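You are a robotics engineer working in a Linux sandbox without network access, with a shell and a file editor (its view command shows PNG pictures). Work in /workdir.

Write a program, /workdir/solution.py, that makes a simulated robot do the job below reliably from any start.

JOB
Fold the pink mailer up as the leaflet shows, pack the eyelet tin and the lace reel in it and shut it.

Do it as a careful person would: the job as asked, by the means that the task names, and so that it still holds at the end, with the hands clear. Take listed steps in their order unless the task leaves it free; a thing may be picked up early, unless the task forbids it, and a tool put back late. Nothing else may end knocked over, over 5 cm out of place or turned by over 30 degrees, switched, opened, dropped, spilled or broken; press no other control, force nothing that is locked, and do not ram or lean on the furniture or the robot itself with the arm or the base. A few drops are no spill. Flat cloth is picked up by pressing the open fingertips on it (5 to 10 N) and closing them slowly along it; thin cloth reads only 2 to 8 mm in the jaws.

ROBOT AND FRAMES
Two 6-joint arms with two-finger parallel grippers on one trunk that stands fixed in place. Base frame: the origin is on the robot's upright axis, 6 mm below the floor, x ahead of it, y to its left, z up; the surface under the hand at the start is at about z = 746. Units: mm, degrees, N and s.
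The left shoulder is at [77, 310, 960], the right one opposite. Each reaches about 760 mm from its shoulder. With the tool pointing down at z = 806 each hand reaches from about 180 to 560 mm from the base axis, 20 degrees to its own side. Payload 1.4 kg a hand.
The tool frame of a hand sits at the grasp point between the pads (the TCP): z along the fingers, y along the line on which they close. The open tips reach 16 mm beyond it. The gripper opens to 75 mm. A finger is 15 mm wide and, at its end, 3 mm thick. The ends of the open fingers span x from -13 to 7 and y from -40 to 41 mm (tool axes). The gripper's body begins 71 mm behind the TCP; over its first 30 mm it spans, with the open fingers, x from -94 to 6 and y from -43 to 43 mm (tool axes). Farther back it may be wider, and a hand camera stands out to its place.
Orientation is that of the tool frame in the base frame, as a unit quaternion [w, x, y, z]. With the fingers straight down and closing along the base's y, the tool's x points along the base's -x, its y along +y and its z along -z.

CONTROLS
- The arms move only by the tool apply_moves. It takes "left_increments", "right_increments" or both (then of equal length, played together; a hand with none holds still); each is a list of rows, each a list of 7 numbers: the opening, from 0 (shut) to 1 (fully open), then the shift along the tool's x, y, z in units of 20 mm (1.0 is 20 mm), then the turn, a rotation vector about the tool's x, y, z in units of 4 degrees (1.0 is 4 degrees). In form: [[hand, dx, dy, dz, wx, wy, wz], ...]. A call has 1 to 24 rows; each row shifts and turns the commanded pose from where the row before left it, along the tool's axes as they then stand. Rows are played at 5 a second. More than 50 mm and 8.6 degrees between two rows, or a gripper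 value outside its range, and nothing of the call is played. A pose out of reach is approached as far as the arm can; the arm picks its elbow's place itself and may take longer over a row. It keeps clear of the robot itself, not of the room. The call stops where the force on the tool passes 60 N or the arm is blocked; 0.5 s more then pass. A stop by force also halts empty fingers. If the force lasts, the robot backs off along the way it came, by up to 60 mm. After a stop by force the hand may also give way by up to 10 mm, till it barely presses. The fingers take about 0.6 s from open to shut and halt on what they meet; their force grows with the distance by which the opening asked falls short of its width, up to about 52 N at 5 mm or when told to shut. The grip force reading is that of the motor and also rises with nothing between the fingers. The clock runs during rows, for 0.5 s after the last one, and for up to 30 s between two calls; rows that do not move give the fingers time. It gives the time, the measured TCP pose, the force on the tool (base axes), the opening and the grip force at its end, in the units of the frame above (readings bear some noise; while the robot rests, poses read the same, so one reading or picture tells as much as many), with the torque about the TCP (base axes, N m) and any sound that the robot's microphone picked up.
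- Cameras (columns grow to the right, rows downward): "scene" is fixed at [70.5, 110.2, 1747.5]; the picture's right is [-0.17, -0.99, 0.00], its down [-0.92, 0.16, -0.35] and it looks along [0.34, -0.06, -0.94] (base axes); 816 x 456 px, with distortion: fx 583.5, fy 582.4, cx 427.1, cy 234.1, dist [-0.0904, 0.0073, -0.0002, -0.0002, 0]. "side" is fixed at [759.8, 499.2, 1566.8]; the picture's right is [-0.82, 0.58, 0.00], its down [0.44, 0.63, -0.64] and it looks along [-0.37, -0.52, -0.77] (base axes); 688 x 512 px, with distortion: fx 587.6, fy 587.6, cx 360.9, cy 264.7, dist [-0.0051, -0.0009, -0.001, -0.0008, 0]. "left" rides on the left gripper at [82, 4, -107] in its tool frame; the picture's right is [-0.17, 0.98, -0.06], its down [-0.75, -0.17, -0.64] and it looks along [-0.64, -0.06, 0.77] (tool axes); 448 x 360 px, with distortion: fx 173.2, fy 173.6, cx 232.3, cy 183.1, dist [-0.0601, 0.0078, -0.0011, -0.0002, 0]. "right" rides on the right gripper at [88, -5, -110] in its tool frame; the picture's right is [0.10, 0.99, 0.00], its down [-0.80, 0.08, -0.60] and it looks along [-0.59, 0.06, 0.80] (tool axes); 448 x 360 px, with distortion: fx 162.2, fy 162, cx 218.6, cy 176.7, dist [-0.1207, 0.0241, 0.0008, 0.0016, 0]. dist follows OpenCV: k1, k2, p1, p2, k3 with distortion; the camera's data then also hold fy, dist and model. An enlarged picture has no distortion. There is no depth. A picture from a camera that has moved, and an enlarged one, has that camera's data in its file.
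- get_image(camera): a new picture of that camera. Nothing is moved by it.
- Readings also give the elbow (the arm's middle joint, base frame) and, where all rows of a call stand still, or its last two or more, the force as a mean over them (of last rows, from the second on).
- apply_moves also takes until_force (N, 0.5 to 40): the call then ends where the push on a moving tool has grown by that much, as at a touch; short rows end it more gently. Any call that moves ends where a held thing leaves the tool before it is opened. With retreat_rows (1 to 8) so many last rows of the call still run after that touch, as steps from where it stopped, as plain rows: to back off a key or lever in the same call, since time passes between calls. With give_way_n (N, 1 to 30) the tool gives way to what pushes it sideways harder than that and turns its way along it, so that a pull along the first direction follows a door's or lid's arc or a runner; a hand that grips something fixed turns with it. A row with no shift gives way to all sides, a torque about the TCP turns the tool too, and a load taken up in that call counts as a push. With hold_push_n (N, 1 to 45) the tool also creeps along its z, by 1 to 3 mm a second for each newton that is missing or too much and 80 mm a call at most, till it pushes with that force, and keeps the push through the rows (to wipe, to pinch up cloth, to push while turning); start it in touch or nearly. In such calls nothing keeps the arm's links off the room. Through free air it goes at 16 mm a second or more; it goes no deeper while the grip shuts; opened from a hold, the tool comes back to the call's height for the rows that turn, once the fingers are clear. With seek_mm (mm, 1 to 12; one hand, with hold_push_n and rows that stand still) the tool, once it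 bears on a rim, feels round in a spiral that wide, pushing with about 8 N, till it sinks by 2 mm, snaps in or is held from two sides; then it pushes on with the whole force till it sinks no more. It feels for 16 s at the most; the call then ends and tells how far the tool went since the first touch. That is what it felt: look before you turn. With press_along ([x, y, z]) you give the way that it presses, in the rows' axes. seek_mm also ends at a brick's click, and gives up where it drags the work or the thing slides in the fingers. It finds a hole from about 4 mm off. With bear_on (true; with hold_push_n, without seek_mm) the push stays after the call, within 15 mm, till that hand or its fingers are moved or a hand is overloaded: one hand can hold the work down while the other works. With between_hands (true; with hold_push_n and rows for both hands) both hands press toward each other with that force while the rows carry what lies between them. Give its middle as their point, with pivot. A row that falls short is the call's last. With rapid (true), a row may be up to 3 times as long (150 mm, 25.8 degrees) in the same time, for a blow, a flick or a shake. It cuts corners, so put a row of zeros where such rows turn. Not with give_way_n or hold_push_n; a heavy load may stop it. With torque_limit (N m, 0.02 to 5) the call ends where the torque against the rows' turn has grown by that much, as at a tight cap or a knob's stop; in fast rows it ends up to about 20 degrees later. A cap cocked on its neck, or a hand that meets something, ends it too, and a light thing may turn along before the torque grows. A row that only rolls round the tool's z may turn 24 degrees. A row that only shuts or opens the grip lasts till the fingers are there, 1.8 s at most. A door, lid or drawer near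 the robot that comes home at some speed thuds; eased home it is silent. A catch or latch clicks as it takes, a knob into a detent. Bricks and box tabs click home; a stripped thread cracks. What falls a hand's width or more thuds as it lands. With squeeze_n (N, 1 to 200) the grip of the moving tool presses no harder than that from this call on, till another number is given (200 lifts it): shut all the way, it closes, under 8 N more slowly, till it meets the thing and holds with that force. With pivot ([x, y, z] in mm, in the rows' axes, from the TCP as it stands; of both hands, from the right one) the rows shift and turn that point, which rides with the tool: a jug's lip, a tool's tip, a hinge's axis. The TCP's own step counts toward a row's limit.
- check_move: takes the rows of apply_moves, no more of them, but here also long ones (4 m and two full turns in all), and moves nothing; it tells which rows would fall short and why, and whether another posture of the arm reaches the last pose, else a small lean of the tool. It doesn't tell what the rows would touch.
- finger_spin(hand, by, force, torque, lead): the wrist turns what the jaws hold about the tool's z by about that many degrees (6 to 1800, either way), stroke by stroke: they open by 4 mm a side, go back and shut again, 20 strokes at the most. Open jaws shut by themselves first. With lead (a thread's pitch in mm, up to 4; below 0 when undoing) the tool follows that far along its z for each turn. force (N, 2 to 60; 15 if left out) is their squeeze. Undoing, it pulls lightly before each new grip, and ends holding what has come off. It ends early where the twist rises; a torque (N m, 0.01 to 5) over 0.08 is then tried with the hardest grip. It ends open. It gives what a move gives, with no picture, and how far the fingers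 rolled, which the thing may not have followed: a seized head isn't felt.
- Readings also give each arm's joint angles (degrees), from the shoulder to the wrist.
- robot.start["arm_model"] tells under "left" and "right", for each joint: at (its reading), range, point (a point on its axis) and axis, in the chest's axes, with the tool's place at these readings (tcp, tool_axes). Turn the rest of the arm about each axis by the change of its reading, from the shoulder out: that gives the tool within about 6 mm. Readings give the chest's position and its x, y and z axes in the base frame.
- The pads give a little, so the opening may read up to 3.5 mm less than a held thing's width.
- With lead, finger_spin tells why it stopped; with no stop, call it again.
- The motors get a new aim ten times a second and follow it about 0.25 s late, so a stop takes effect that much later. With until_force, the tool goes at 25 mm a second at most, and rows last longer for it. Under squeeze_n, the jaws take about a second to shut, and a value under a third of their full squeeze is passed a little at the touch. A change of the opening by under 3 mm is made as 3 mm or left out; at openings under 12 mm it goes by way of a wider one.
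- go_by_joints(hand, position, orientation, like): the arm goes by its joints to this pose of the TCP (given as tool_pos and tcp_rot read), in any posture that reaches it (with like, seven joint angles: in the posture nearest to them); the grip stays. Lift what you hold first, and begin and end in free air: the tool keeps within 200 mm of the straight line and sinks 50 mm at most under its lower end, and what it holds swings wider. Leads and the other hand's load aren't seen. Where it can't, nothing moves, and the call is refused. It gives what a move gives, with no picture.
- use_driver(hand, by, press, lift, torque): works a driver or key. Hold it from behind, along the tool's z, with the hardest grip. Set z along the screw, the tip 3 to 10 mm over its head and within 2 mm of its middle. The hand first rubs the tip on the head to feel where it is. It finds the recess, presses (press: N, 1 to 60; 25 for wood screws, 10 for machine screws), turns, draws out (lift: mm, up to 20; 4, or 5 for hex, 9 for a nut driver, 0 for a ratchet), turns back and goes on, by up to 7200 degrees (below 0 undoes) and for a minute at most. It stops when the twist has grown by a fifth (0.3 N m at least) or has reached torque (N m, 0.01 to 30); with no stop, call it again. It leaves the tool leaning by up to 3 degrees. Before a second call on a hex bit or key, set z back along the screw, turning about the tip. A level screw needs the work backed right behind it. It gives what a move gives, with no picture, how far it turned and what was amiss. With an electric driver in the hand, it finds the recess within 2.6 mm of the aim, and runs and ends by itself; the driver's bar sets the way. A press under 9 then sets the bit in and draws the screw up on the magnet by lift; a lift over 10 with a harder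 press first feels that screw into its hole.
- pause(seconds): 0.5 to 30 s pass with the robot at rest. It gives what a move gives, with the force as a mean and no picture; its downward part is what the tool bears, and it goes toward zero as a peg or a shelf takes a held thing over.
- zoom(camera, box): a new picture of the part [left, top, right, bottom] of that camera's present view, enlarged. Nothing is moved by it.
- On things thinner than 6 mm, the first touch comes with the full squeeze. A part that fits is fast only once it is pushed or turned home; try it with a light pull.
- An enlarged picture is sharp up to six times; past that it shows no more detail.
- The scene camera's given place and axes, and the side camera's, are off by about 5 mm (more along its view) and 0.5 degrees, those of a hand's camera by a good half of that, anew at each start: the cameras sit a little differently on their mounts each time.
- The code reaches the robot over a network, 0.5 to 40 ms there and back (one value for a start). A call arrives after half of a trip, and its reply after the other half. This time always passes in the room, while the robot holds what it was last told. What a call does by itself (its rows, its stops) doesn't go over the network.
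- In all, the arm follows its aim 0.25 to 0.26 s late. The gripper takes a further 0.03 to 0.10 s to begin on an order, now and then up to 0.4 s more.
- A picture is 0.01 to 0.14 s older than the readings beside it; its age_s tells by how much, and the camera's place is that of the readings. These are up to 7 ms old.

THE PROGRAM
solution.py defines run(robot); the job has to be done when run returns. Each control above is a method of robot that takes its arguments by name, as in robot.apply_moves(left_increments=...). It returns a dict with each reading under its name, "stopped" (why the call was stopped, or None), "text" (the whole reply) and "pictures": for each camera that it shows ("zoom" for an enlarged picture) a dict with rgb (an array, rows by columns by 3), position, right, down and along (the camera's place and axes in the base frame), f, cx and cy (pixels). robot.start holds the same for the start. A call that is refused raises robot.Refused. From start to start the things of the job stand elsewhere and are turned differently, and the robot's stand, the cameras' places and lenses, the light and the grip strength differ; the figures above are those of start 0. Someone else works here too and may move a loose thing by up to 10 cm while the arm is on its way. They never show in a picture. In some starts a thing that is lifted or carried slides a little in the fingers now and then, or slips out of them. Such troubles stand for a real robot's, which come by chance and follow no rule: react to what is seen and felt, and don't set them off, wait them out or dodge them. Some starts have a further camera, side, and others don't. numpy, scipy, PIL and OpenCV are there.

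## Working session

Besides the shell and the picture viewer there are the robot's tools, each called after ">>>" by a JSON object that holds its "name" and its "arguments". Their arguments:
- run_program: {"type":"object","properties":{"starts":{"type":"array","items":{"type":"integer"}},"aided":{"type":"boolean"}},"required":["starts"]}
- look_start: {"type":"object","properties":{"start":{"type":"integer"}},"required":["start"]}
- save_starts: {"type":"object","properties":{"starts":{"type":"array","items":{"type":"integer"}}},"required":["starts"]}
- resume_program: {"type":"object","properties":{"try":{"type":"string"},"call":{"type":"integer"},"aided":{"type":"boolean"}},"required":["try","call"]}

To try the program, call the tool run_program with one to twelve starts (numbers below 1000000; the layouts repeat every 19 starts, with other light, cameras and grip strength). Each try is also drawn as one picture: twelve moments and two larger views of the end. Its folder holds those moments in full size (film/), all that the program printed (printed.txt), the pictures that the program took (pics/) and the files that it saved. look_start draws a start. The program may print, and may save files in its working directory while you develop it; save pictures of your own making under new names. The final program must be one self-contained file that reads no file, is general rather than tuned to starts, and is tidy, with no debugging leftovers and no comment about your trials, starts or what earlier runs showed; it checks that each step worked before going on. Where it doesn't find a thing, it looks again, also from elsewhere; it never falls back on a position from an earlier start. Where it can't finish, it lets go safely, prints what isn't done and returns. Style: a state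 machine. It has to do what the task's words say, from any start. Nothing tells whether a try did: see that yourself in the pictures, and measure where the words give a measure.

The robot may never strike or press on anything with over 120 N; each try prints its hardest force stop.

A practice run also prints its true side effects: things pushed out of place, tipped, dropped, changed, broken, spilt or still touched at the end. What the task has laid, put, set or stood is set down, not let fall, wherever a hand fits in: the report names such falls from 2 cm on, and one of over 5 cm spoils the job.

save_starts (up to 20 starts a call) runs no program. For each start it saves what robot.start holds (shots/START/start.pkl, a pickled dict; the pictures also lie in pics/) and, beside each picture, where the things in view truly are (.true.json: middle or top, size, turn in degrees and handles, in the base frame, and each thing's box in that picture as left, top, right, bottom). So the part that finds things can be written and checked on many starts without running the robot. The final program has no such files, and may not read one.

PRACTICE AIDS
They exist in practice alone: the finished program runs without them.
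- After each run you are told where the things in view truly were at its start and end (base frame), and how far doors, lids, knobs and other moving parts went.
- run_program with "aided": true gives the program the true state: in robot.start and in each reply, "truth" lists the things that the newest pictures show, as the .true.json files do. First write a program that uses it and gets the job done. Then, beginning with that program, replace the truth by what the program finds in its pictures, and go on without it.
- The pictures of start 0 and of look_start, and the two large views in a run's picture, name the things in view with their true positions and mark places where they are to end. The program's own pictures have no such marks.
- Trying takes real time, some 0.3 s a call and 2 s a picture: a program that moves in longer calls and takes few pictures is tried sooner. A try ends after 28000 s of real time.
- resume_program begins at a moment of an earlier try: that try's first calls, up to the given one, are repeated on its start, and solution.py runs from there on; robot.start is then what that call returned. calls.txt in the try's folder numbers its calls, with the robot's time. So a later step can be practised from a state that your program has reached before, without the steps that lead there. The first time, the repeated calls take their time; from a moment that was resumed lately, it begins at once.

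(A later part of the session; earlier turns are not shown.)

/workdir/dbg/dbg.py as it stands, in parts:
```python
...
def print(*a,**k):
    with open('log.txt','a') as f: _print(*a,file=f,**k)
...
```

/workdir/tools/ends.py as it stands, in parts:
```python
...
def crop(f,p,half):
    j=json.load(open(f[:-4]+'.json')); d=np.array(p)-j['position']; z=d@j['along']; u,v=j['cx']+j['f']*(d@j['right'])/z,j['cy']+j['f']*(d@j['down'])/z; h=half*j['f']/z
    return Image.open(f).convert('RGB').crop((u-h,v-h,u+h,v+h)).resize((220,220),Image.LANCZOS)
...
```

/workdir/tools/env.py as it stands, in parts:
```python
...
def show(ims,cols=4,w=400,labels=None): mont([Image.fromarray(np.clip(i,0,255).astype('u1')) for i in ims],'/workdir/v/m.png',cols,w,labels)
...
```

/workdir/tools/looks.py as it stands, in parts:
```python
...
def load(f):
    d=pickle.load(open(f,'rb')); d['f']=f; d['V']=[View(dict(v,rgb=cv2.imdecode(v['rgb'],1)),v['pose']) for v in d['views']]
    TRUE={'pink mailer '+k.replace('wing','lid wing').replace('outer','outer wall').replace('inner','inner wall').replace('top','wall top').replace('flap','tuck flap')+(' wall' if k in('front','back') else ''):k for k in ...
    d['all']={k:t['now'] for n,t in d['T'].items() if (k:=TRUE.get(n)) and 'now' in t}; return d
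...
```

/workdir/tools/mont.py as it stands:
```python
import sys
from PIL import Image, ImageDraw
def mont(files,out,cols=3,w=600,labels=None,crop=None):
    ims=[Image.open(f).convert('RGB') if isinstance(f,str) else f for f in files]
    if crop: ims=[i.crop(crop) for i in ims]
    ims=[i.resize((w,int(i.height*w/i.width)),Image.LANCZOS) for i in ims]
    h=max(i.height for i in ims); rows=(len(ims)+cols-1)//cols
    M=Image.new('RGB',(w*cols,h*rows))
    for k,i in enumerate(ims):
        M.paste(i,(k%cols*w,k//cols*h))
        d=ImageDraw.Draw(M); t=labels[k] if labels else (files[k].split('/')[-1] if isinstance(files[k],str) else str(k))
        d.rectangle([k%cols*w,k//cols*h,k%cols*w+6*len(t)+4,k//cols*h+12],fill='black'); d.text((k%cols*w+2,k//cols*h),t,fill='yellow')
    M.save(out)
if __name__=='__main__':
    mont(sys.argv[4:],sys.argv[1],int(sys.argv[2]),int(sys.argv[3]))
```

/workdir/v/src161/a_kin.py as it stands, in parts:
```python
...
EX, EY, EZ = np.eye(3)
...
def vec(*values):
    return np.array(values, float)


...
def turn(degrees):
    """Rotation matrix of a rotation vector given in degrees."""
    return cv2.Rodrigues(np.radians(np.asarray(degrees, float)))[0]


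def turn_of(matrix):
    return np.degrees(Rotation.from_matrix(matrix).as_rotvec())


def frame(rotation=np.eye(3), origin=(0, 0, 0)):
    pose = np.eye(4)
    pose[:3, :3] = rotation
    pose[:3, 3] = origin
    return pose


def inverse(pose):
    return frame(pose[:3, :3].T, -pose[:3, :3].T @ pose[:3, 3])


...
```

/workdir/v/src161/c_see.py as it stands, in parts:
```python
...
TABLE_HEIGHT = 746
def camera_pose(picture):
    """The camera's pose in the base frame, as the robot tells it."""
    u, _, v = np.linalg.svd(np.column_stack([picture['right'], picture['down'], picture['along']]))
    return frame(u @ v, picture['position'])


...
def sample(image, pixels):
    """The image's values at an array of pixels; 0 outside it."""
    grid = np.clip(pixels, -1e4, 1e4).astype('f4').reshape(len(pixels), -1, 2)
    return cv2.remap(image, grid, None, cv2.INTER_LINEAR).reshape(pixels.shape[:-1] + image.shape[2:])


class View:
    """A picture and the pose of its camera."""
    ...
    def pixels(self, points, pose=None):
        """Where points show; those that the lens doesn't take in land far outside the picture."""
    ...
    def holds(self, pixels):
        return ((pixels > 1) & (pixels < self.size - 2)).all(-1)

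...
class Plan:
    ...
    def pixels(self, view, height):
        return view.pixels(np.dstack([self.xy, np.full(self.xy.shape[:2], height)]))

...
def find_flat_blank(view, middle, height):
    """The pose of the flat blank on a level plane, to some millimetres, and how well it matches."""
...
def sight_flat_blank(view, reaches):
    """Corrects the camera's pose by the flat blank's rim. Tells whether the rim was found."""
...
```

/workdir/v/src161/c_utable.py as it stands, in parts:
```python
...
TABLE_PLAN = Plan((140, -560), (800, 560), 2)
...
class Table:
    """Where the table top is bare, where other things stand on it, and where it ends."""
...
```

```bash
cd /workdir; cmp solution.py v/solution_161.py; python3 tools/ends.py 163; sed -n '1,112p' src/i_room.py
```

```text
# ---------------------------------------------------------------- making room for a step

HOME = vec(390, -30)
AMPLE = 10
LEAST_ELBOW = 46
RAISED = 14
THING_RADIUS = {'lace reel': 27, 'eyelet tin': 38}
ON_TABLE = vec((-40, 60, 0), (-40, -60, 0), (40, 78, 0), (40, -78, 0))


class DryArm(Arm):
    """An arm that only notes where its moves end, or all their rows."""

    def __init__(self, arm, all_rows):
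        vars(self).update(vars(arm), queue=[], stop=None, all_rows=all_rows)

    def pose(self):
        return self.goal

    def holds(self, least, most):
        return True

    def add(self, goal, force, _):
        self.goal, self.force = goal, force
        self.queue.append(self.stop)
        if self.all_rows:
            self.note()

    def to(self, *where, **how):
        super().to(*where, **how)
        self.note()

    def note(self):
        self.stop = self.queue[-1] = (self, self.goal, self.point, self.grip, self.force, self.work)


class Rehearsal(Job):
    """A step that is gone through without moving, to tell by how many millimetres it clears its limits."""

    def __init__(self, job, *acts, avoid=()):
        vars(self).update(vars(job), body=self, angles=dict(job.angles), things=dict(job.things),
                          clicked=set(job.clicked), news='click')
        self.arms = {hand: DryArm(arm, len(avoid) > 0) for hand, arm in job.body.arms.items()}
        self.left, self.right = self.arms.values()
        self.avoid, self.stages, self.shapes = avoid, {}, {}
        for act in acts:
            act(self)
            self.stand_back(self.left, self.right)
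            self.play()
        self.stages, self.shapes = list(self.stages.values()), np.unique(np.vstack(list(self.shapes.values())).round(), axis=0)

    def play(self, **_):
        paths = [arm.queue or [arm.stop] for arm in self.arms.values()]
        for row in range(max(map(len, paths))):
            stops = [stop for path in paths if (stop := path[min(row, len(path) - 1)])]
            self.stages[tuple(map(id, stops))] = stops
        self.shapes[(*self.angles.values(), *self.mailer.flat)] = self.card()
        self.left.queue, self.right.queue = [], []

    def stand_back(self, *arms):
        for arm in arms:
            arm.stop = None
            arm.queue.append(None)

    def pause(self, *_):
        pass

    def glance(self, _):
        """The mailer comes a little nearer as its back wall is turned up."""
        self.set_mailer(self.mailer @ frame(origin=-8 * EX))

    def stage_margin(self, stops, motion):
        margins, real, commanded = [AMPLE], [], []
        for arm, goal, point, grip, force, work in stops:
            q, room = arm.joints_at(motion @ goal)
            read = arm.read_joints(q)[0]
            middles, radii = arm.balls(q)
            real.append((middles, radii))
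            commanded.append(arm_balls(arm.hand, read + arm.yielding(read, point, force), grip))
            fingers, others = np.split(self.table.gaps(middles) - radii, [FINGER_BALLS])
            margins += [2 * room + 4, q[2] - LEAST_ELBOW, fingers.min() + 12, others.min() + 2,
                        chest_gap(commanded[-1]) - CHEST_ROOM - 4]
            if len(self.avoid):
                margins.append((cdist(middles, apply(work, self.avoid)).min(1) - radii).min() - 8)
        return min(margins + [arm_gap(*real) + 4, arm_gap(*commanded) + 7] if len(stops) == 2 else margins)

    def arm_margin(self, margin, floor, motion=np.eye(4)):
        """The least of a margin and those of the arms; the reckoning ends as soon as it is under the floor."""
        for index, stops in enumerate(list(self.stages)):
            if margin <= floor:
                break
            if (less := self.stage_margin(stops, motion)) < margin:
                margin = less
                self.stages.insert(0, self.stages.pop(index))
        return margin

    def margin(self, floor=-np.inf, motion=np.eye(4)):
        """The margin of card and arms, with the mailer moved. Only card that stays flat may lie under the chest."""
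        card = apply(motion, self.shapes)
        swing = np.where(card[:, 2] > self.table.height + RAISED, 35, -100)
        return self.arm_margin(min(self.table.gaps(card).min() + 3, chest_gap((card, swing)),
                                   self.table.inset(apply(motion @ self.mailer, ON_TABLE)).min()), floor, motion)

    def low_points(self):
        """Points where card or a hand comes as low as the things' tops."""
        hands = [apply(goal, HAND_BALLS[:, :3]) + HAND_BALLS[:, 3:] * unit((x, y, -1))
                 for stops in self.stages for _, goal, *_ in stops for x in (-1, 1) for y in (-1, 1)]
        points = np.vstack([self.shapes, *hands])
        return points[points[:, 2] < self.table.height + THING_HEIGHT + 6]
```

View /workdir/runs/163_start350/film.png

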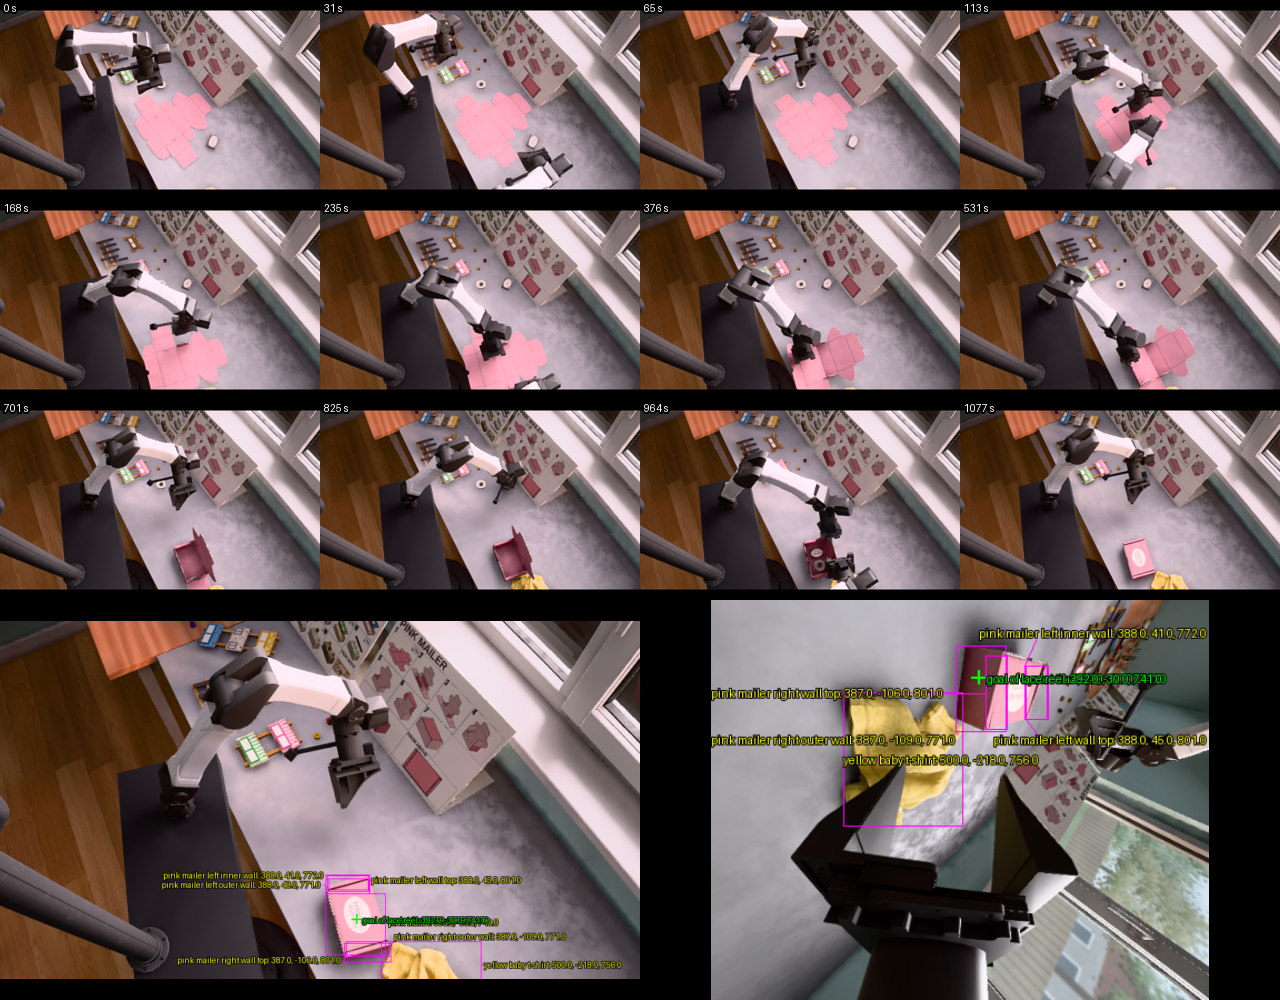

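View /workdir/v/m.png

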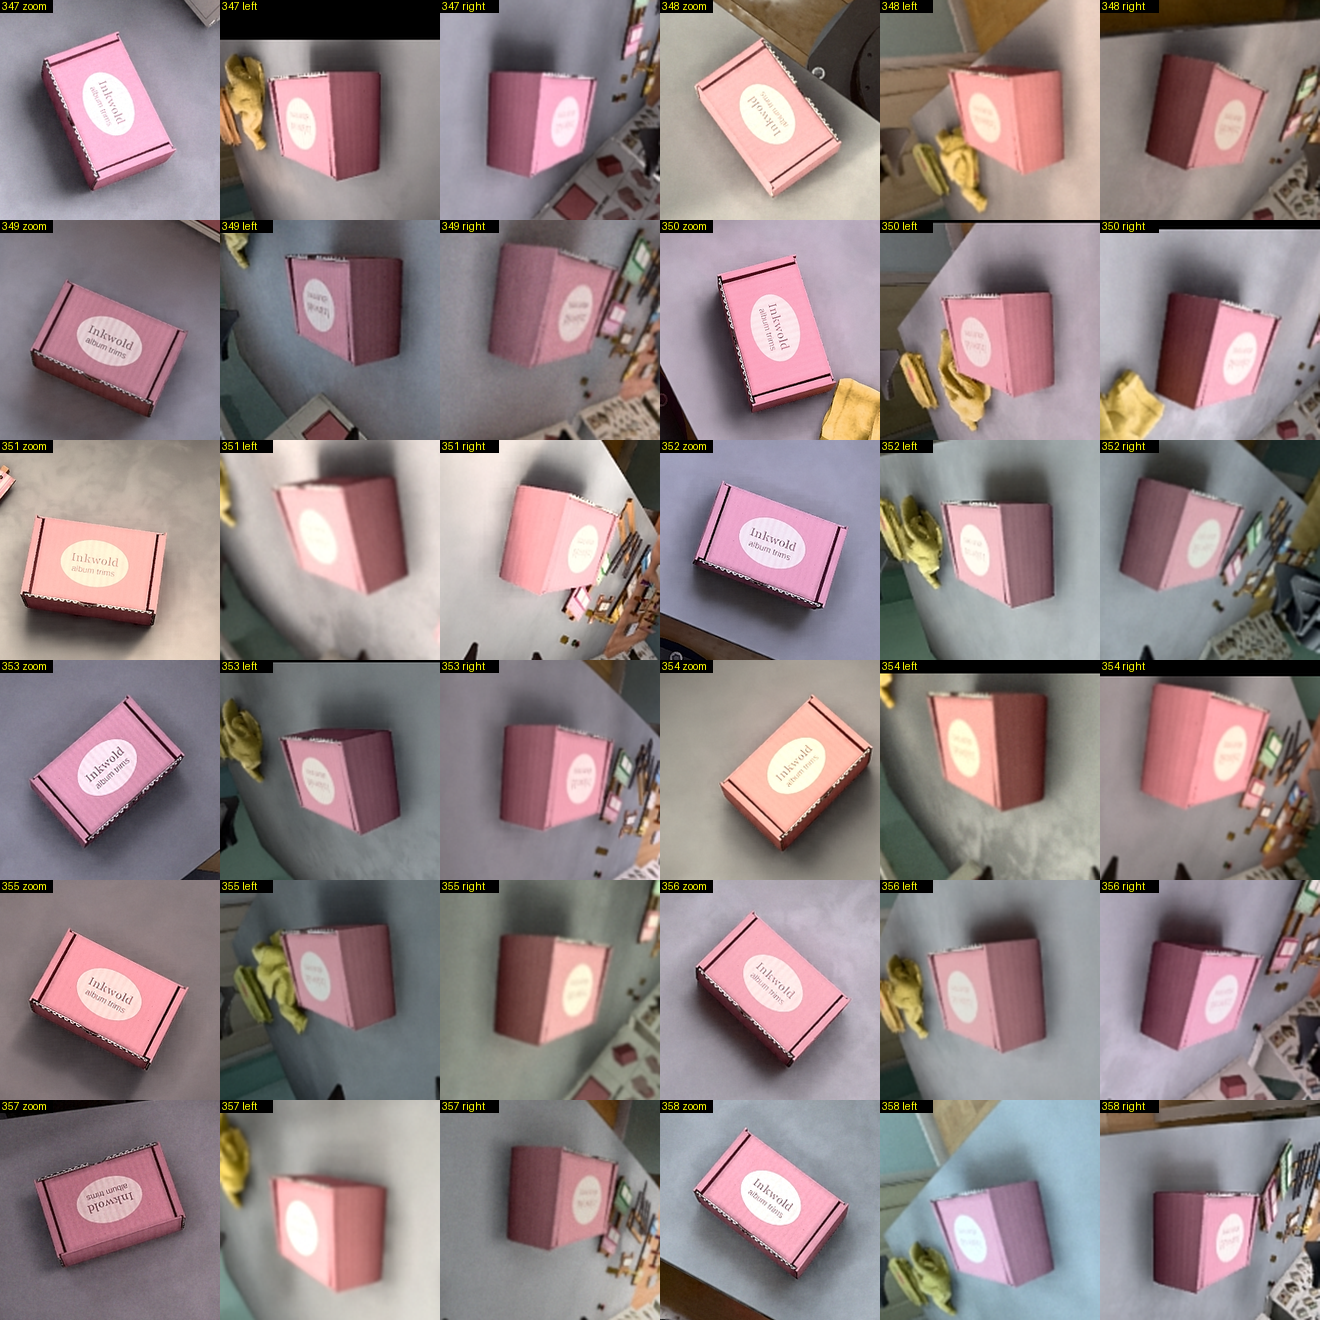

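```bash
cd /workdir && sed -n '1,/^def marking/p' src/c_utable.py; sed -n '/^def sight_blank/,$p' src/g_job.py; ls runs/163_start350/pics | grep png | head -24 | tr '\n' ' '; cat tools/map.py; cat tools/env.py
```

```text
# ---------------------------------------------------------------- the table and the things on it

TABLE_PLAN = Plan((140, -560), (800, 560), 2)
CLUTTER_HEIGHT = 20
THING_HEIGHT = 17.5
Thing = namedtuple('Thing', 'match place yaw scale')


def slopes(image):
    """The slope of an image on a plan, along x and along y."""
    return np.stack([cv2.Sobel(image, -1, 0, 1), cv2.Sobel(image, -1, 1, 0)], -1) / 8


def distance_from(mask):
    """For each cell of the table's plan how far it is from a mask; below 0 within it."""
    outside, inside = (cv2.distanceTransform(part.astype('u1'), cv2.DIST_L2, 5) for part in (mask == 0, mask > 0))
    return np.clip(outside - inside, -300, 300) * TABLE_PLAN.step


class Table:
    """Where the table top is bare, where other things stand on it, and where it ends."""

    def __init__(self, view, blank):
        self.height = blank[2, 3] - CARD / 2
        pixels = TABLE_PLAN.pixels(view, self.height)
        self.seen = view.holds(pixels)
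        shades = np.log(sample(view.rgb, pixels) + 20)
        edges = np.linalg.norm(slopes(shades), axis=-1).max(-1) > 0.042
        edges = cv2.morphologyEx(edges.astype('u1'), cv2.MORPH_OPEN, np.ones((2, 2)))
        card = cv2.dilate(TABLE_PLAN.mask([apply(blank, outline) for *_, outline in PANELS.values()]), disc(4))
        smooth = cv2.morphologyEx((self.seen & (edges + card == 0)).astype('u1'), cv2.MORPH_OPEN, disc(4))
        parts = cv2.connectedComponents(smooth)[1]
        beside = (cv2.dilate(card, disc(10)) & smooth) > 0
        tint = shades - np.median(shades[beside], 0)
        bare = np.isin(parts, parts[beside & (np.ptp(tint, axis=-1) < 0.05) & (abs(tint[..., 1]) < 0.3)])
        under_base = np.round(TABLE_PLAN.cells(apply(blank, PANELS['base'][3]))).astype('i4')
        hull = cv2.convexHull(np.vstack([cv2.findNonZero(bare.astype('u1')).reshape(-1, 2), under_base]))
        top = cv2.fillConvexPoly(np.zeros_like(card), hull, 1)
        self.from_edge = distance_from(top == 0)
        near_side = np.maximum.accumulate(top, 0) == 0
        clutter = self.seen & ~bare & ~near_side & (card == 0)
        self.clutter = cv2.morphologyEx(clutter.astype('u1'), cv2.MORPH_OPEN, disc(3))
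        self.from_clutter = distance_from(self.clutter)

    def free(self, place):
        """Notes that what stands at a place is a thing of the job, not clutter."""
        self.clutter[np.linalg.norm(TABLE_PLAN.xy - place[:2], axis=-1) < 48] = 0
        self.clutter = cv2.morphologyEx(self.clutter, cv2.MORPH_OPEN, disc(3))
        self.from_clutter = distance_from(self.clutter)

    def look_up(self, distances, points):
        return sample(distances, np.clip(TABLE_PLAN.cells(points), 0, vec(*distances.shape[::-1]) - 1))

    def gaps(self, points):
        """How far points are from the clutter, which is taken to be the higher the wider it is."""
        beside = self.look_up(self.from_clutter, points)
        return beside + np.maximum(points[:, 2] - self.height - CLUTTER_HEIGHT, 0)

    def inset(self, points):
        return self.look_up(self.from_edge, points)


def oval(half_length, half_width):
    angles = np.radians(np.arange(0, 360, 9))
    round_one = np.column_stack([np.cos(angles), np.sin(angles), 0 * angles])
    return round_one * (half_length, half_width, 0), unit(round_one * (half_width, half_length, 0))


# Outlines on a thing's top: points, outward normals, and whether it gets brighter (1), darker (-1) or either outward.
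MARKINGS = {
    'lace reel': [(*oval(11.3, 11.3), 1), (*oval(25.8, 25.8), -1)],
    'eyelet tin': [(*oval(27.5, 18), -1), (*rim_of(vec((30, 21, 0), (-30, 21, 0), (-30, -21, 0), (30, -21, 0))), 0)],
}


def edge_ways(normals):
    """An edge's direction with its sense, and without it."""
    x, y = normals[..., 0], normals[..., 1]
    return np.stack([x, y, x * x - y * y, 2 * x * y], -1)


def marking(name, yaw, scale):
def sight_blank(job, rough):
    """The flat blank's pose as the scene camera sees it."""
    view = job.scene(apply(rough, BLANK_BOX))
    told, view.pose = view.pose, inverse(rough) @ view.pose
    if not sight_flat_blank(view, (16, 8, 5, 3, 2)):
        raise Trouble('the flat mailer is not where it was seen')
    return told @ inverse(view.pose)


def calibrate(job, rough):
    """Calibrates the scene camera and both arms on the flat blank."""
    park(job.body, job.left, job.right)
    seen = sight_blank(job, rough)
    blank = frame(turn(turn_of(seen[:3, :3]) * EZ), (*seen[:2, 3], (rough if job.table else seen)[2, 3]))
    fix = blank @ inverse(seen)
    job.scene_fix, job.overview.pose = fix @ job.scene_fix, fix @ job.overview.pose
    for arm in (job.left, job.right):
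        model = calibrate_arm(job.body, arm, blank)
        if abs(apply(sight_blank(job, blank), BLANK_BOX) - apply(blank, BLANK_BOX))[:, :2].max() > 3:
            raise Trouble('the flat mailer was moved')
        arm.errors, arm.stand, arm.mount = model
        job.body.forget_moves()
    job.calibrated_at = blank[:3, 3]
    return blank


def survey(job):
    """Finds the flat blank, calibrates on it, and maps the table."""
    park(job.body, job.left, job.right)
    job.overview = job.scene()
    rough, score = find_flat_blank(job.overview, vec(400, 0), TABLE_HEIGHT)
    if score < 12:
        raise Trouble('the flat mailer is not in sight')
    blank = calibrate(job, rough)
    job.overview = job.scene()
    job.table = Table(job.overview, blank)
    job.set_mailer(blank)
    for name in job.things:
        if job.spot(name, job.overview):
            job.table.free(job.things[name].place)


def seek_things(job):
    """Looks for missing things with the arms out of the way, then enlarged, then from the hands."""
    def views():
        park(job.body, job.left, job.right)
        yield job.scene()
        for x, y in itertools.product((330, 580), (0, 280, -280)):
            if job.overview.holds(job.overview.pixels((x, y, job.table.height))):
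                yield job.scene(vec(x, y, job.table.height) + 180 * vec((1, 1, 0), (1, -1, 0), (-1, 1, 0), (-1, -1, 0)))
        for arm in (job.left, job.right):
            for x, y in ((300, 400), (430, 380), (430, 230)):
                arm.to((x, y * arm.sign, job.table.height + 130), DOWN, TIP, 74, pace=40)
                job.body.play()
                yield job.hand_view(arm)

    for view in views():
        if all([job.things[name] or job.spot(name, view) for name in job.things]):
            return
000_left.png 000_right.png 000_scene.png 000_side.png 002_scene.png 004_zoom.png 006_left.png 009_left.png 011_left.png 013_left.png 015_left.png 018_left.png 020_left.png 022_left.png 025_left.png 027_left.png 029_left.png 032_zoom.png 035_right.png 037_right.png 039_right.png 042_right.png 044_right.png 046_right.png exec(open('/workdir/tools/env.py').read())
ims=[]
for a in sys.argv[1:]:
    r,s,n=a.split(':'); d=pickle.load(open('runs/%s_start%s/mark_%03d.pkl'%(r,s,int(n)),'rb')); c,off=(cv2.imdecode(m,0) for m in d['table'][1:])
    im=np.dstack([255-100*off-120*c,255-100*off-120*c,255-100*off]).astype('u1'); P=placed_panels(d['job']['mailer'],d['job']['angles'])
    for x in range(200,800,100): im[int((x-140)/2)]=(0,160,0)
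    im[:,280]=(0,160,0)
    for T,(*_,o) in zip(P,PANELS.values()): cv2.polylines(im,[np.round(TABLE_PLAN.cells(apply(T,o))).astype('i4')],True,(255,0,0))
    for t in d['things'].values():
        if t: cv2.circle(im,tuple(int(v) for v in TABLE_PLAN.cells(t[1][None])[0]),14,(255,0,255),2)
    ims.append(im[::-1,::-1])
show(ims,2,500)
import glob,pickle,json,sys,time
for _f in sorted(glob.glob('/workdir/src/*.py')): exec(compile(open(_f).read(),_f,'exec'))
sys.path.insert(0,'/workdir/tools')
from mont import mont
from PIL import Image
np.set_printoptions(precision=1,suppress=True,linewidth=200)
def shot(k):
    s=pickle.load(open(f'/workdir/shots/{k}/start.pkl','rb')); th={}
    for f in glob.glob(f'/workdir/shots/{k}/pics/*.true.json'): th.update({t['name']:t for t in json.load(open(f))['things']})
    return s,th
def show(ims,cols=4,w=400,labels=None): mont([Image.fromarray(np.clip(i,0,255).astype('u1')) for i in ims],'/workdir/v/m.png',cols,w,labels)
import hand as H, itertools
class _A:
    def __init__(s,h): s.hand=h; s.sign=SIGN[h]
LA,RA=_A('left'),_A('right')
def P(p,R,pt=(0,0,16)): return frame(R,vec(*p)-R@vec(*pt))
def pair(l,r,at=(392,0,0)):
    M=frame(turn(at[2]*EZ),(at[0],at[1],742)); (ql,ml),(qr,mr)=joints_for('left',M@l),joints_for('right',M@r); bl,br=arm_balls('left',ql),arm_balls('right',qr)
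    return dict(arms=round(arm_gap(bl,br)),room=(round(ml),round(mr)),chest=round(min(chest_gap(bl),chest_gap(br))))
```

```bash
cd /workdir; cat src/e_cal.py; sed -n '/^class View/,/^class Plan/p' src/c_see.py; sed -n '/^class Plan/,/^def /p' src/c_see.py; grep -n -i "finger\|own" src/c_see.py src/c_tfit.py; grep -n "table\.\(seen\|clutter\|inset\|from_\)" src/*.py
```

```text
# ---------------------------------------------------------------- calibration on the flat blank

# Rows: joint offsets, sag, play under weight, play when driven, the arm's stand, the camera's mount.
ERROR_MEANS = np.array([[0] * 6, [0, 0.045, 0.03, 0.3, 0.2, 0], [0] * 6, [-0.15, -0.03, 0, -0.03, -0.04, -0.04],
                        [0] * 6, [0] * 6])
ERROR_SPREADS = np.array([[3] * 6, [0.05, 0.05, 0.05, 0.3, 0.3, 0.3], [0.1, 0.1, 0.1, 0.2, 0.2, 0.2], [0.1] * 6,
                          [0.7, 0.7, 1, 12, 12, 12], [0.3, 0.3, 0.3, 3, 3, 3]])

# Hand postures and fingertip places (x, y to the hand's side, z) from which a hand's camera sights the blank.
SIGHTINGS = [
    (across, 0, 50, (30, 200, 120)), (across, 30, 25, (70, 130, 90)), (across, 45, 0, (50, 70, 100)),
    (across, 20, -15, (0, 40, 70)), (across, 0, 0, (50, 120, 60)), (across, 5, 10, (-10, 170, 70)),
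    (along, 45, 0, (0, 110, 70)), (along, 35, 25, (80, 40, 90)), (along, 30, -10, (-20, 10, 60)),
    (along, 0, 0, (-50, 30, 70)), (along, 10, 35, (40, 70, 100)),
]


def sight_from_afar(view, glare):
    """Finds the flat blank in a view whose direction is off by several degrees. In glare, white counts as card too."""
    view.pink += glare * 25 * np.maximum(np.log(40 / (262 - view.rgb[..., 0])), 0)
    turns = [view.pose @ frame(turn((x, y, z))) for x in range(-12, 13, 3) for y in range(-12, 13, 3) for z in (-4, 0, 4)]
    view.pose = max(turns, key=lambda pose: rim_contrast(view, pose))
    return sight_flat_blank(view, (14, 8, 5, 3, 2))


def fit_arm(arm, blank, mount, sightings):
    """Fits the arm's errors to camera poses that were sighted on the blank. Also gives the misses in millimetres."""
    def model(x):
        x = ERROR_MEANS + x.reshape(6, 6) * ERROR_SPREADS
        return x[:4], blank @ nudge(x[4]) @ inverse(blank), mount @ nudge(x[5])

    def misses(x):
        errors, stand, camera = model(x)
        steps = [inverse(stand @ chain(arm.hand, q + (errors * causes).sum(0))[0]) @ blank @ seen @ inverse(camera)
                 for q, causes, seen in sightings]
        return np.array([np.r_[step[:3, 3], 3 * turn_of(step[:3, :3])] for step in steps])

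    fit = least_squares(lambda x: np.r_[misses(x).ravel(), x / 2], np.zeros(36), loss='soft_l1', max_nfev=25)
    return model(fit.x), np.linalg.norm(misses(fit.x)[:, :3], axis=1)


def park(body, *arms):
    for arm in arms:
        arm.work = np.eye(4)
        arm.to((230, 430 * arm.sign, 930), DOWN, TIP, pace=40, swing=8)
    body.play()


def sighting_poses(arm, blank):
    """The sighting poses that this arm can take, each brought toward the middle of its reach as far as needed."""
    for posture, first, second, (x, y, z) in SIGHTINGS:
        rotation, place = posture(arm, first, second), apply(blank, (x, y * arm.sign, z))
        for share in np.arange(0, 1, 0.1):
            tip = place + share * (vec(370, 130 * arm.sign, place[2]) - place)
            q, room = arm.joints_at(frame(rotation, tip - rotation @ TIP))
            if room > 6 and chest_gap(arm_balls(arm.hand, q)) > 45:
                yield tip, rotation
                break


def calibrate_arm(body, arm, blank):
    shots = []
    for tip, rotation in list(sighting_poses(arm, blank)):
        arm.to(tip, rotation, TIP, grip=0, pace=40, swing=8)
        arm.to()
        body.play()
        picture = body.robot.get_image(camera=arm.hand)['pictures'][arm.hand]
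        mount = inverse(arm.read) @ camera_pose(picture)
        shots.append((*arm.joints(), picture, inverse(blank) @ arm.pose() @ arm.mount))
    park(body, arm)
    for glare in (False, True):
        sightings = [(q, causes, view.pose) for q, causes, *shot in shots if sight_from_afar(view := View(*shot), glare)]
        while len(sightings) >= 6:
            model, misses = fit_arm(arm, blank, mount, sightings)
            if np.median(misses) < 2 and misses.max() < 6:
                return model
            del sightings[misses.argmax()]
    raise Trouble(f'the {arm.hand} camera does not find the blank where it lay')
class View:
    """A picture and the pose of its camera."""

    def __init__(self, picture, pose):
        self.pose = pose
        self.rgb = cv2.GaussianBlur(picture['rgb'].astype('f4'), (0, 0), 0.7)
        self.size = vec(*self.rgb.shape[1::-1])
        self.focal = vec(picture['f'], picture.get('fy', picture['f']))
        self.centre = vec(picture['cx'], picture['cy'])
        self.distortion = picture.get('dist')
        red, green, blue = cv2.split(self.rgb)
        self.pink = red - green + 1.2 * np.minimum(blue - green, 0)

    def pixels(self, points, pose=None):
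        """Where points show; those that the lens doesn't take in land far outside the picture."""
        local = apply(inverse(self.pose if pose is None else pose), points)
        flat = local[..., :2] / np.maximum(local[..., 2:], 5)
        if self.distortion is not None:
            k1, k2, p1, p2, k3 = self.distortion
            x, y = flat[..., 0], flat[..., 1]
            r = np.minimum(x * x + y * y, 2.5)
            gain = np.where(r < 2.5, 1 + k1 * r + k2 * r ** 2 + k3 * r ** 3, 3)
            flat = np.stack([x * gain + 2 * p1 * x * y + p2 * (r + 2 * x * x),
                             y * gain + 2 * p2 * x * y + p1 * (r + 2 * y * y)], -1)
        return self.centre + self.focal * flat

    def holds(self, pixels):
        return ((pixels > 1) & (pixels < self.size - 2)).all(-1)

    def box_round(self, points):
        pixels = self.pixels(points)
        return np.r_[np.maximum(pixels.min(0), 0), np.minimum(pixels.max(0), self.size)].tolist()


class Plan:
class Plan:
    """A grid over a level plane: rows run along x and columns along y."""

    def __init__(self, low, high, step):
        self.low, self.step = vec(*low), step
        self.xy = np.stack(np.meshgrid(*(np.arange(a, b, step) for a, b in zip(low, high)), indexing='ij'), -1)

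    def pixels(self, view, height):
        return view.pixels(np.dstack([self.xy, np.full(self.xy.shape[:2], height)]))

    def cells(self, points):
        return ((np.asarray(points)[..., :2] - self.low) / self.step)[..., ::-1]

    def mask(self, outlines):
        mask = np.zeros(self.xy.shape[:2], 'u1')
        for outline in outlines:
            cv2.fillPoly(mask, [np.round(self.cells(outline) * 16).astype('i4')], 1, shift=4)
        return mask


def disc(radius):
src/c_see.py:10:    u, _, v = np.linalg.svd(np.column_stack([picture['right'], picture['down'], picture['along']]))
src/c_see.py:105:    owners = np.repeat(range(len(rims)), [len(rim) for rim, _ in rims])
src/c_see.py:108:    return points[free], normals[free], owners[free]
src/c_tfit.py:42:        brownness = np.log((grey_blue + 20) / (blue + 20))
src/c_tfit.py:43:        pinkness, light = redness - 4 * np.maximum(brownness - 0.025, 0) - 0.17, green / np.median(sample(green, around))
src/c_tfit.py:54:        pixels = view.pixels(np.insert(TABLE_PLAN.xy[table.from_clutter < -4], 2, table.height, 1))
src/c_tfit.py:56:        edge = TABLE_PLAN.xy[table.from_edge > 0][:, 0].min()
src/c_utable.py:100:    crowded = cv2.filter2D(sample(table.clutter, TABLE_PLAN.cells(plan.xy)).astype('f4'), -1, 0.3 * ring / ring.sum())
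src/i_room.py:104:                                   self.table.inset(apply(motion @ self.mailer, ON_TABLE)).min()), floor, motion)
src/i_room.py:192:        return min(job.table.inset(apply(spot, ON_TABLE)).min(), way_to(job, spot)[1]) if pull else AMPLE
src/i_room.py:361:    room = np.min([job.table.gaps(places) - 45, job.table.inset(places) - 45, cdist(places, zone).min(1) - 50,
```

```bash
cd /workdir && python3 - <<'E'
exec(open('tools/env.py').read())
fs=sorted(glob.glob('runs/163_start350/pics/*_right.png'))[:14]
show([np.array(Image.open(f).convert('RGB')) for f in fs],5,260,[f[-13:-4] for f in fs])
print(open(fs[1][:-4]+'.json').read()[:700])
E
```

```text
{"position": [387.5, -142.0, 935.7], "right": [-0.1428, 0.6727, 0.7259], "down": [0.761, -0.3943, 0.5151], "along": [0.6329, 0.626, -0.4557], "f": 164.4, "cx": 221.3, "cy": 174.5, "fy": 164.6, "dist": [-0.0631, 0.0138, -0.0003, 0.0009, 0], "model": "radial", "age_s": 0.035}
```

View /workdir/v/m.png

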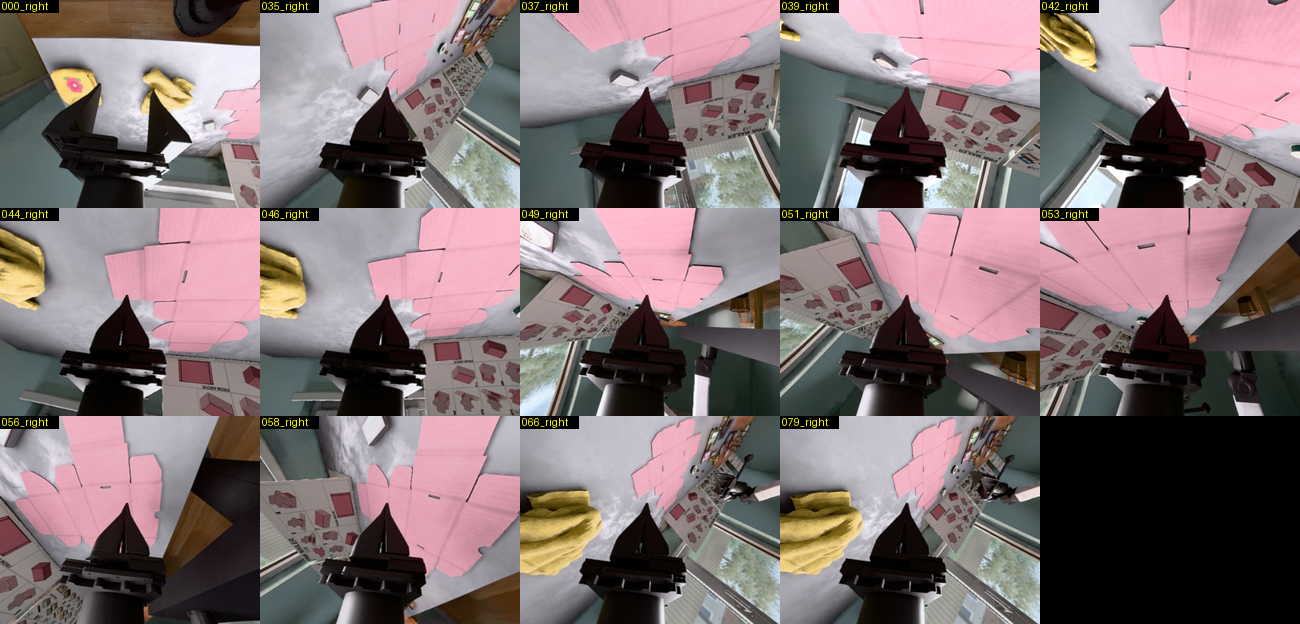

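```bash
cd /workdir && sed -n '/    def discount/,/^    def [a-z]*(self, [a-z]*):$/p' src/c_tfit.py | head -24; grep -n -A7 "^HAND_BALLS" src/a_kin.py; grep -n "^FINGER_BALLS" src/*.py; sed -n '/^def arm_balls/,/^def /p' src/a_kin.py; sed -n '/^def sample/,/^class /p' src/c_see.py; python3 - <<'E'
exec(open('tools/env.py').read())
done={}
for d in sorted(glob.glob('runs/1[456][0-9]_start*'),reverse=True):
    s=int(d.split('start')[1])
    if s%19 in done or not glob.glob(d+'/pics/000_scene.json'): continue
    p=json.load(open(d+'/pics/000_scene.json')); p['rgb']=np.array(Image.open(d+'/pics/000_scene.png').convert('RGB'))
    v=View(p,camera_pose(p)); seen=v.holds(TABLE_PLAN.pixels(v,740)); x,y=TABLE_PLAN.xy.transpose(2,0,1)
    done[s%19]=(s,[int(100*(~seen[(x>280)&(x<600)&(k*y>0)&(k*y<330)]).mean()) for k in (1,-1)])
print(sorted(done.items()))
E
```

```text
    def discount(self, table, arms):
        """Lets pink on the table's clutter count for nothing, and all that the robot's body and arms hide."""
        view, (others, body, hiding) = self.view, np.zeros((3, *self.card.shape), 'f4')
        pixels = view.pixels(np.insert(TABLE_PLAN.xy[table.from_clutter < -4], 2, table.height, 1))
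        others[tuple(pixels[view.holds(pixels), ::-1].astype(int).T)] = 1
        edge = TABLE_PLAN.xy[table.from_edge > 0][:, 0].min()
        before_table = np.insert(vec((edge, 600), (edge, -600), (0, -600), (0, 600)), 2, table.height, 1)
        cv2.fillConvexPoly(body, view.pixels(before_table).astype('i4'), 1)
        for arm in arms:
            for middle, radius in zip(*arm.balls(arm.joints()[0])):
                size = radius * view.focal[0] / np.linalg.norm(middle - view.pose[:3, 3])
                cv2.circle(hiding, view.pixels(middle).astype(int).tolist(), int(size), 1, -1)
        self.card = np.clip(self.card, body - 1, 1 - cv2.dilate(others, disc(2))) * (1 - hiding)
        self.edges *= 1 - hiding

    def outline(self, poses):
112:HAND_BALLS = np.array(2 * [(0, 0, 10, 7), (-10, 0, -10, 17), (-22, 0, -35, 28)]
113-                      + [(-44, 0, -112, 30), (-44, 0, -140, 30), (85, 0, -115, 21), (50, 0, -125, 12), (15, 0, -125, 12)]
114-                      + [(x, y, -72, 26) for x in (-14, -72) for y in (-21, 21)], float)
115-FINGER_BALLS = 6
116-JAW_SIDES = np.array([-1] * 3 + [1] * 3 + [0] * 5 + [-1, 1] * 2)
117-
118-
119-def arm_balls(hand, q, grip=0):
src/a_kin.py:115:FINGER_BALLS = 6
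def arm_balls(hand, q, grip=0):
    """Middles and radii of balls that cover the fingers, the hand, the wrist motors and the forearm."""
    pose, places, axes = chain(hand, q)
    out = SIGN[hand] * axes[4]
    arm = [places[4], places[4] + 40 * out, places[4] + 75 * out, places[3],
           *(places[3] + k * (places[2] - places[3]) for k in (0.2, 0.4, 0.6))]
    x, y, z, radii = HAND_BALLS.T
    opened = np.c_[x, JAW_SIDES * np.maximum(abs(y), 0.62 * grip), z]
    return np.vstack([apply(pose, opened), arm]), np.r_[radii, 36, 38, 38, 42, 32, 32, 32]


def chest_gap(balls):
def sample(image, pixels):
    """The image's values at an array of pixels; 0 outside it."""
    grid = np.clip(pixels, -1e4, 1e4).astype('f4').reshape(len(pixels), -1, 2)
    return cv2.remap(image, grid, None, cv2.INTER_LINEAR).reshape(pixels.shape[:-1] + image.shape[2:])


class View:
[(0, (323, [0, 0])), (1, (324, [0, 0])), (2, (325, [16, 0])), (3, (269, [0, 0])), (4, (346, [0, 0])), (5, (347, [0, 10])), (6, (348, [0, 0])), (7, (349, [0, 0])), (8, (350, [0, 46])), (9, (351, [0, 0])), (10, (352, [0, 0])), (11, (353, [0, 0])), (12, (354, [0, 0])), (13, (355, [0, 0])), (14, (356, [0, 0])), (15, (357, [0, 0])), (16, (358, [0, 0])), (17, (321, [0, 0])), (18, (322, [0, 0]))]
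```

```bash
cd /workdir && cat > tools/maps.py <<'E'
exec(open('/workdir/tools/env.py').read())
def load(f):
    p=json.load(open(f[:-4]+'.json')); p['rgb']=np.array(Image.open(f).convert('RGB')); return View(p,camera_pose(p))
def table_of(d):
    v=load(sorted(glob.glob(d+'/pics/*_scene.png'))[2]); z=load(sorted(glob.glob(d+'/pics/*_zoom.png'))[0])
    rough,_=find_flat_blank(v,vec(400,0),TABLE_HEIGHT); told,z.pose=z.pose,inverse(rough)@z.pose; sight_flat_blank(z,(16,8,5,3,2)); seen=told@inverse(z.pose)
    blank=frame(turn(turn_of(seen[:3,:3])*EZ),seen[:3,3]); fix=blank@inverse(seen); v.pose=fix@v.pose
    return v,blank,Table(v,blank)
def draw(v,T):
    im=sample(v.rgb,TABLE_PLAN.pixels(v,T.height)).astype('u1')
    cv2.drawContours(im,cv2.findContours(T.clutter,cv2.RETR_LIST,cv2.CHAIN_APPROX_NONE)[0],-1,(255,0,0),1)
    for x in range(200,800,100): im[int((x-140)/2),::4]=(0,160,0)
    for y in range(-400,401,200): im[::4,280+y//2]=(0,160,0)
    return im[::-1,::-1]
if __name__=='__main__':
    ims=[]
    for d in sys.argv[1:]:
        v,b,T=table_of(d); ims.append(draw(v,T))
    show(ims,2,560)
E
python3 tools/maps.py runs/163_start348 runs/163_start355; cp v/m.png v/maps.png; python3 - <<'E'
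from PIL import Image
a=[Image.open(f'/workdir/runs/163_start{s}/film.png').crop((0,0,1280,600)) for s in (348,355)]
o=Image.new('RGB',(1280,1200)); o.paste(a[0],(0,0)); o.paste(a[1],(0,600)); o.save('/workdir/v/m.png')
E
```

```text
(no output)
```

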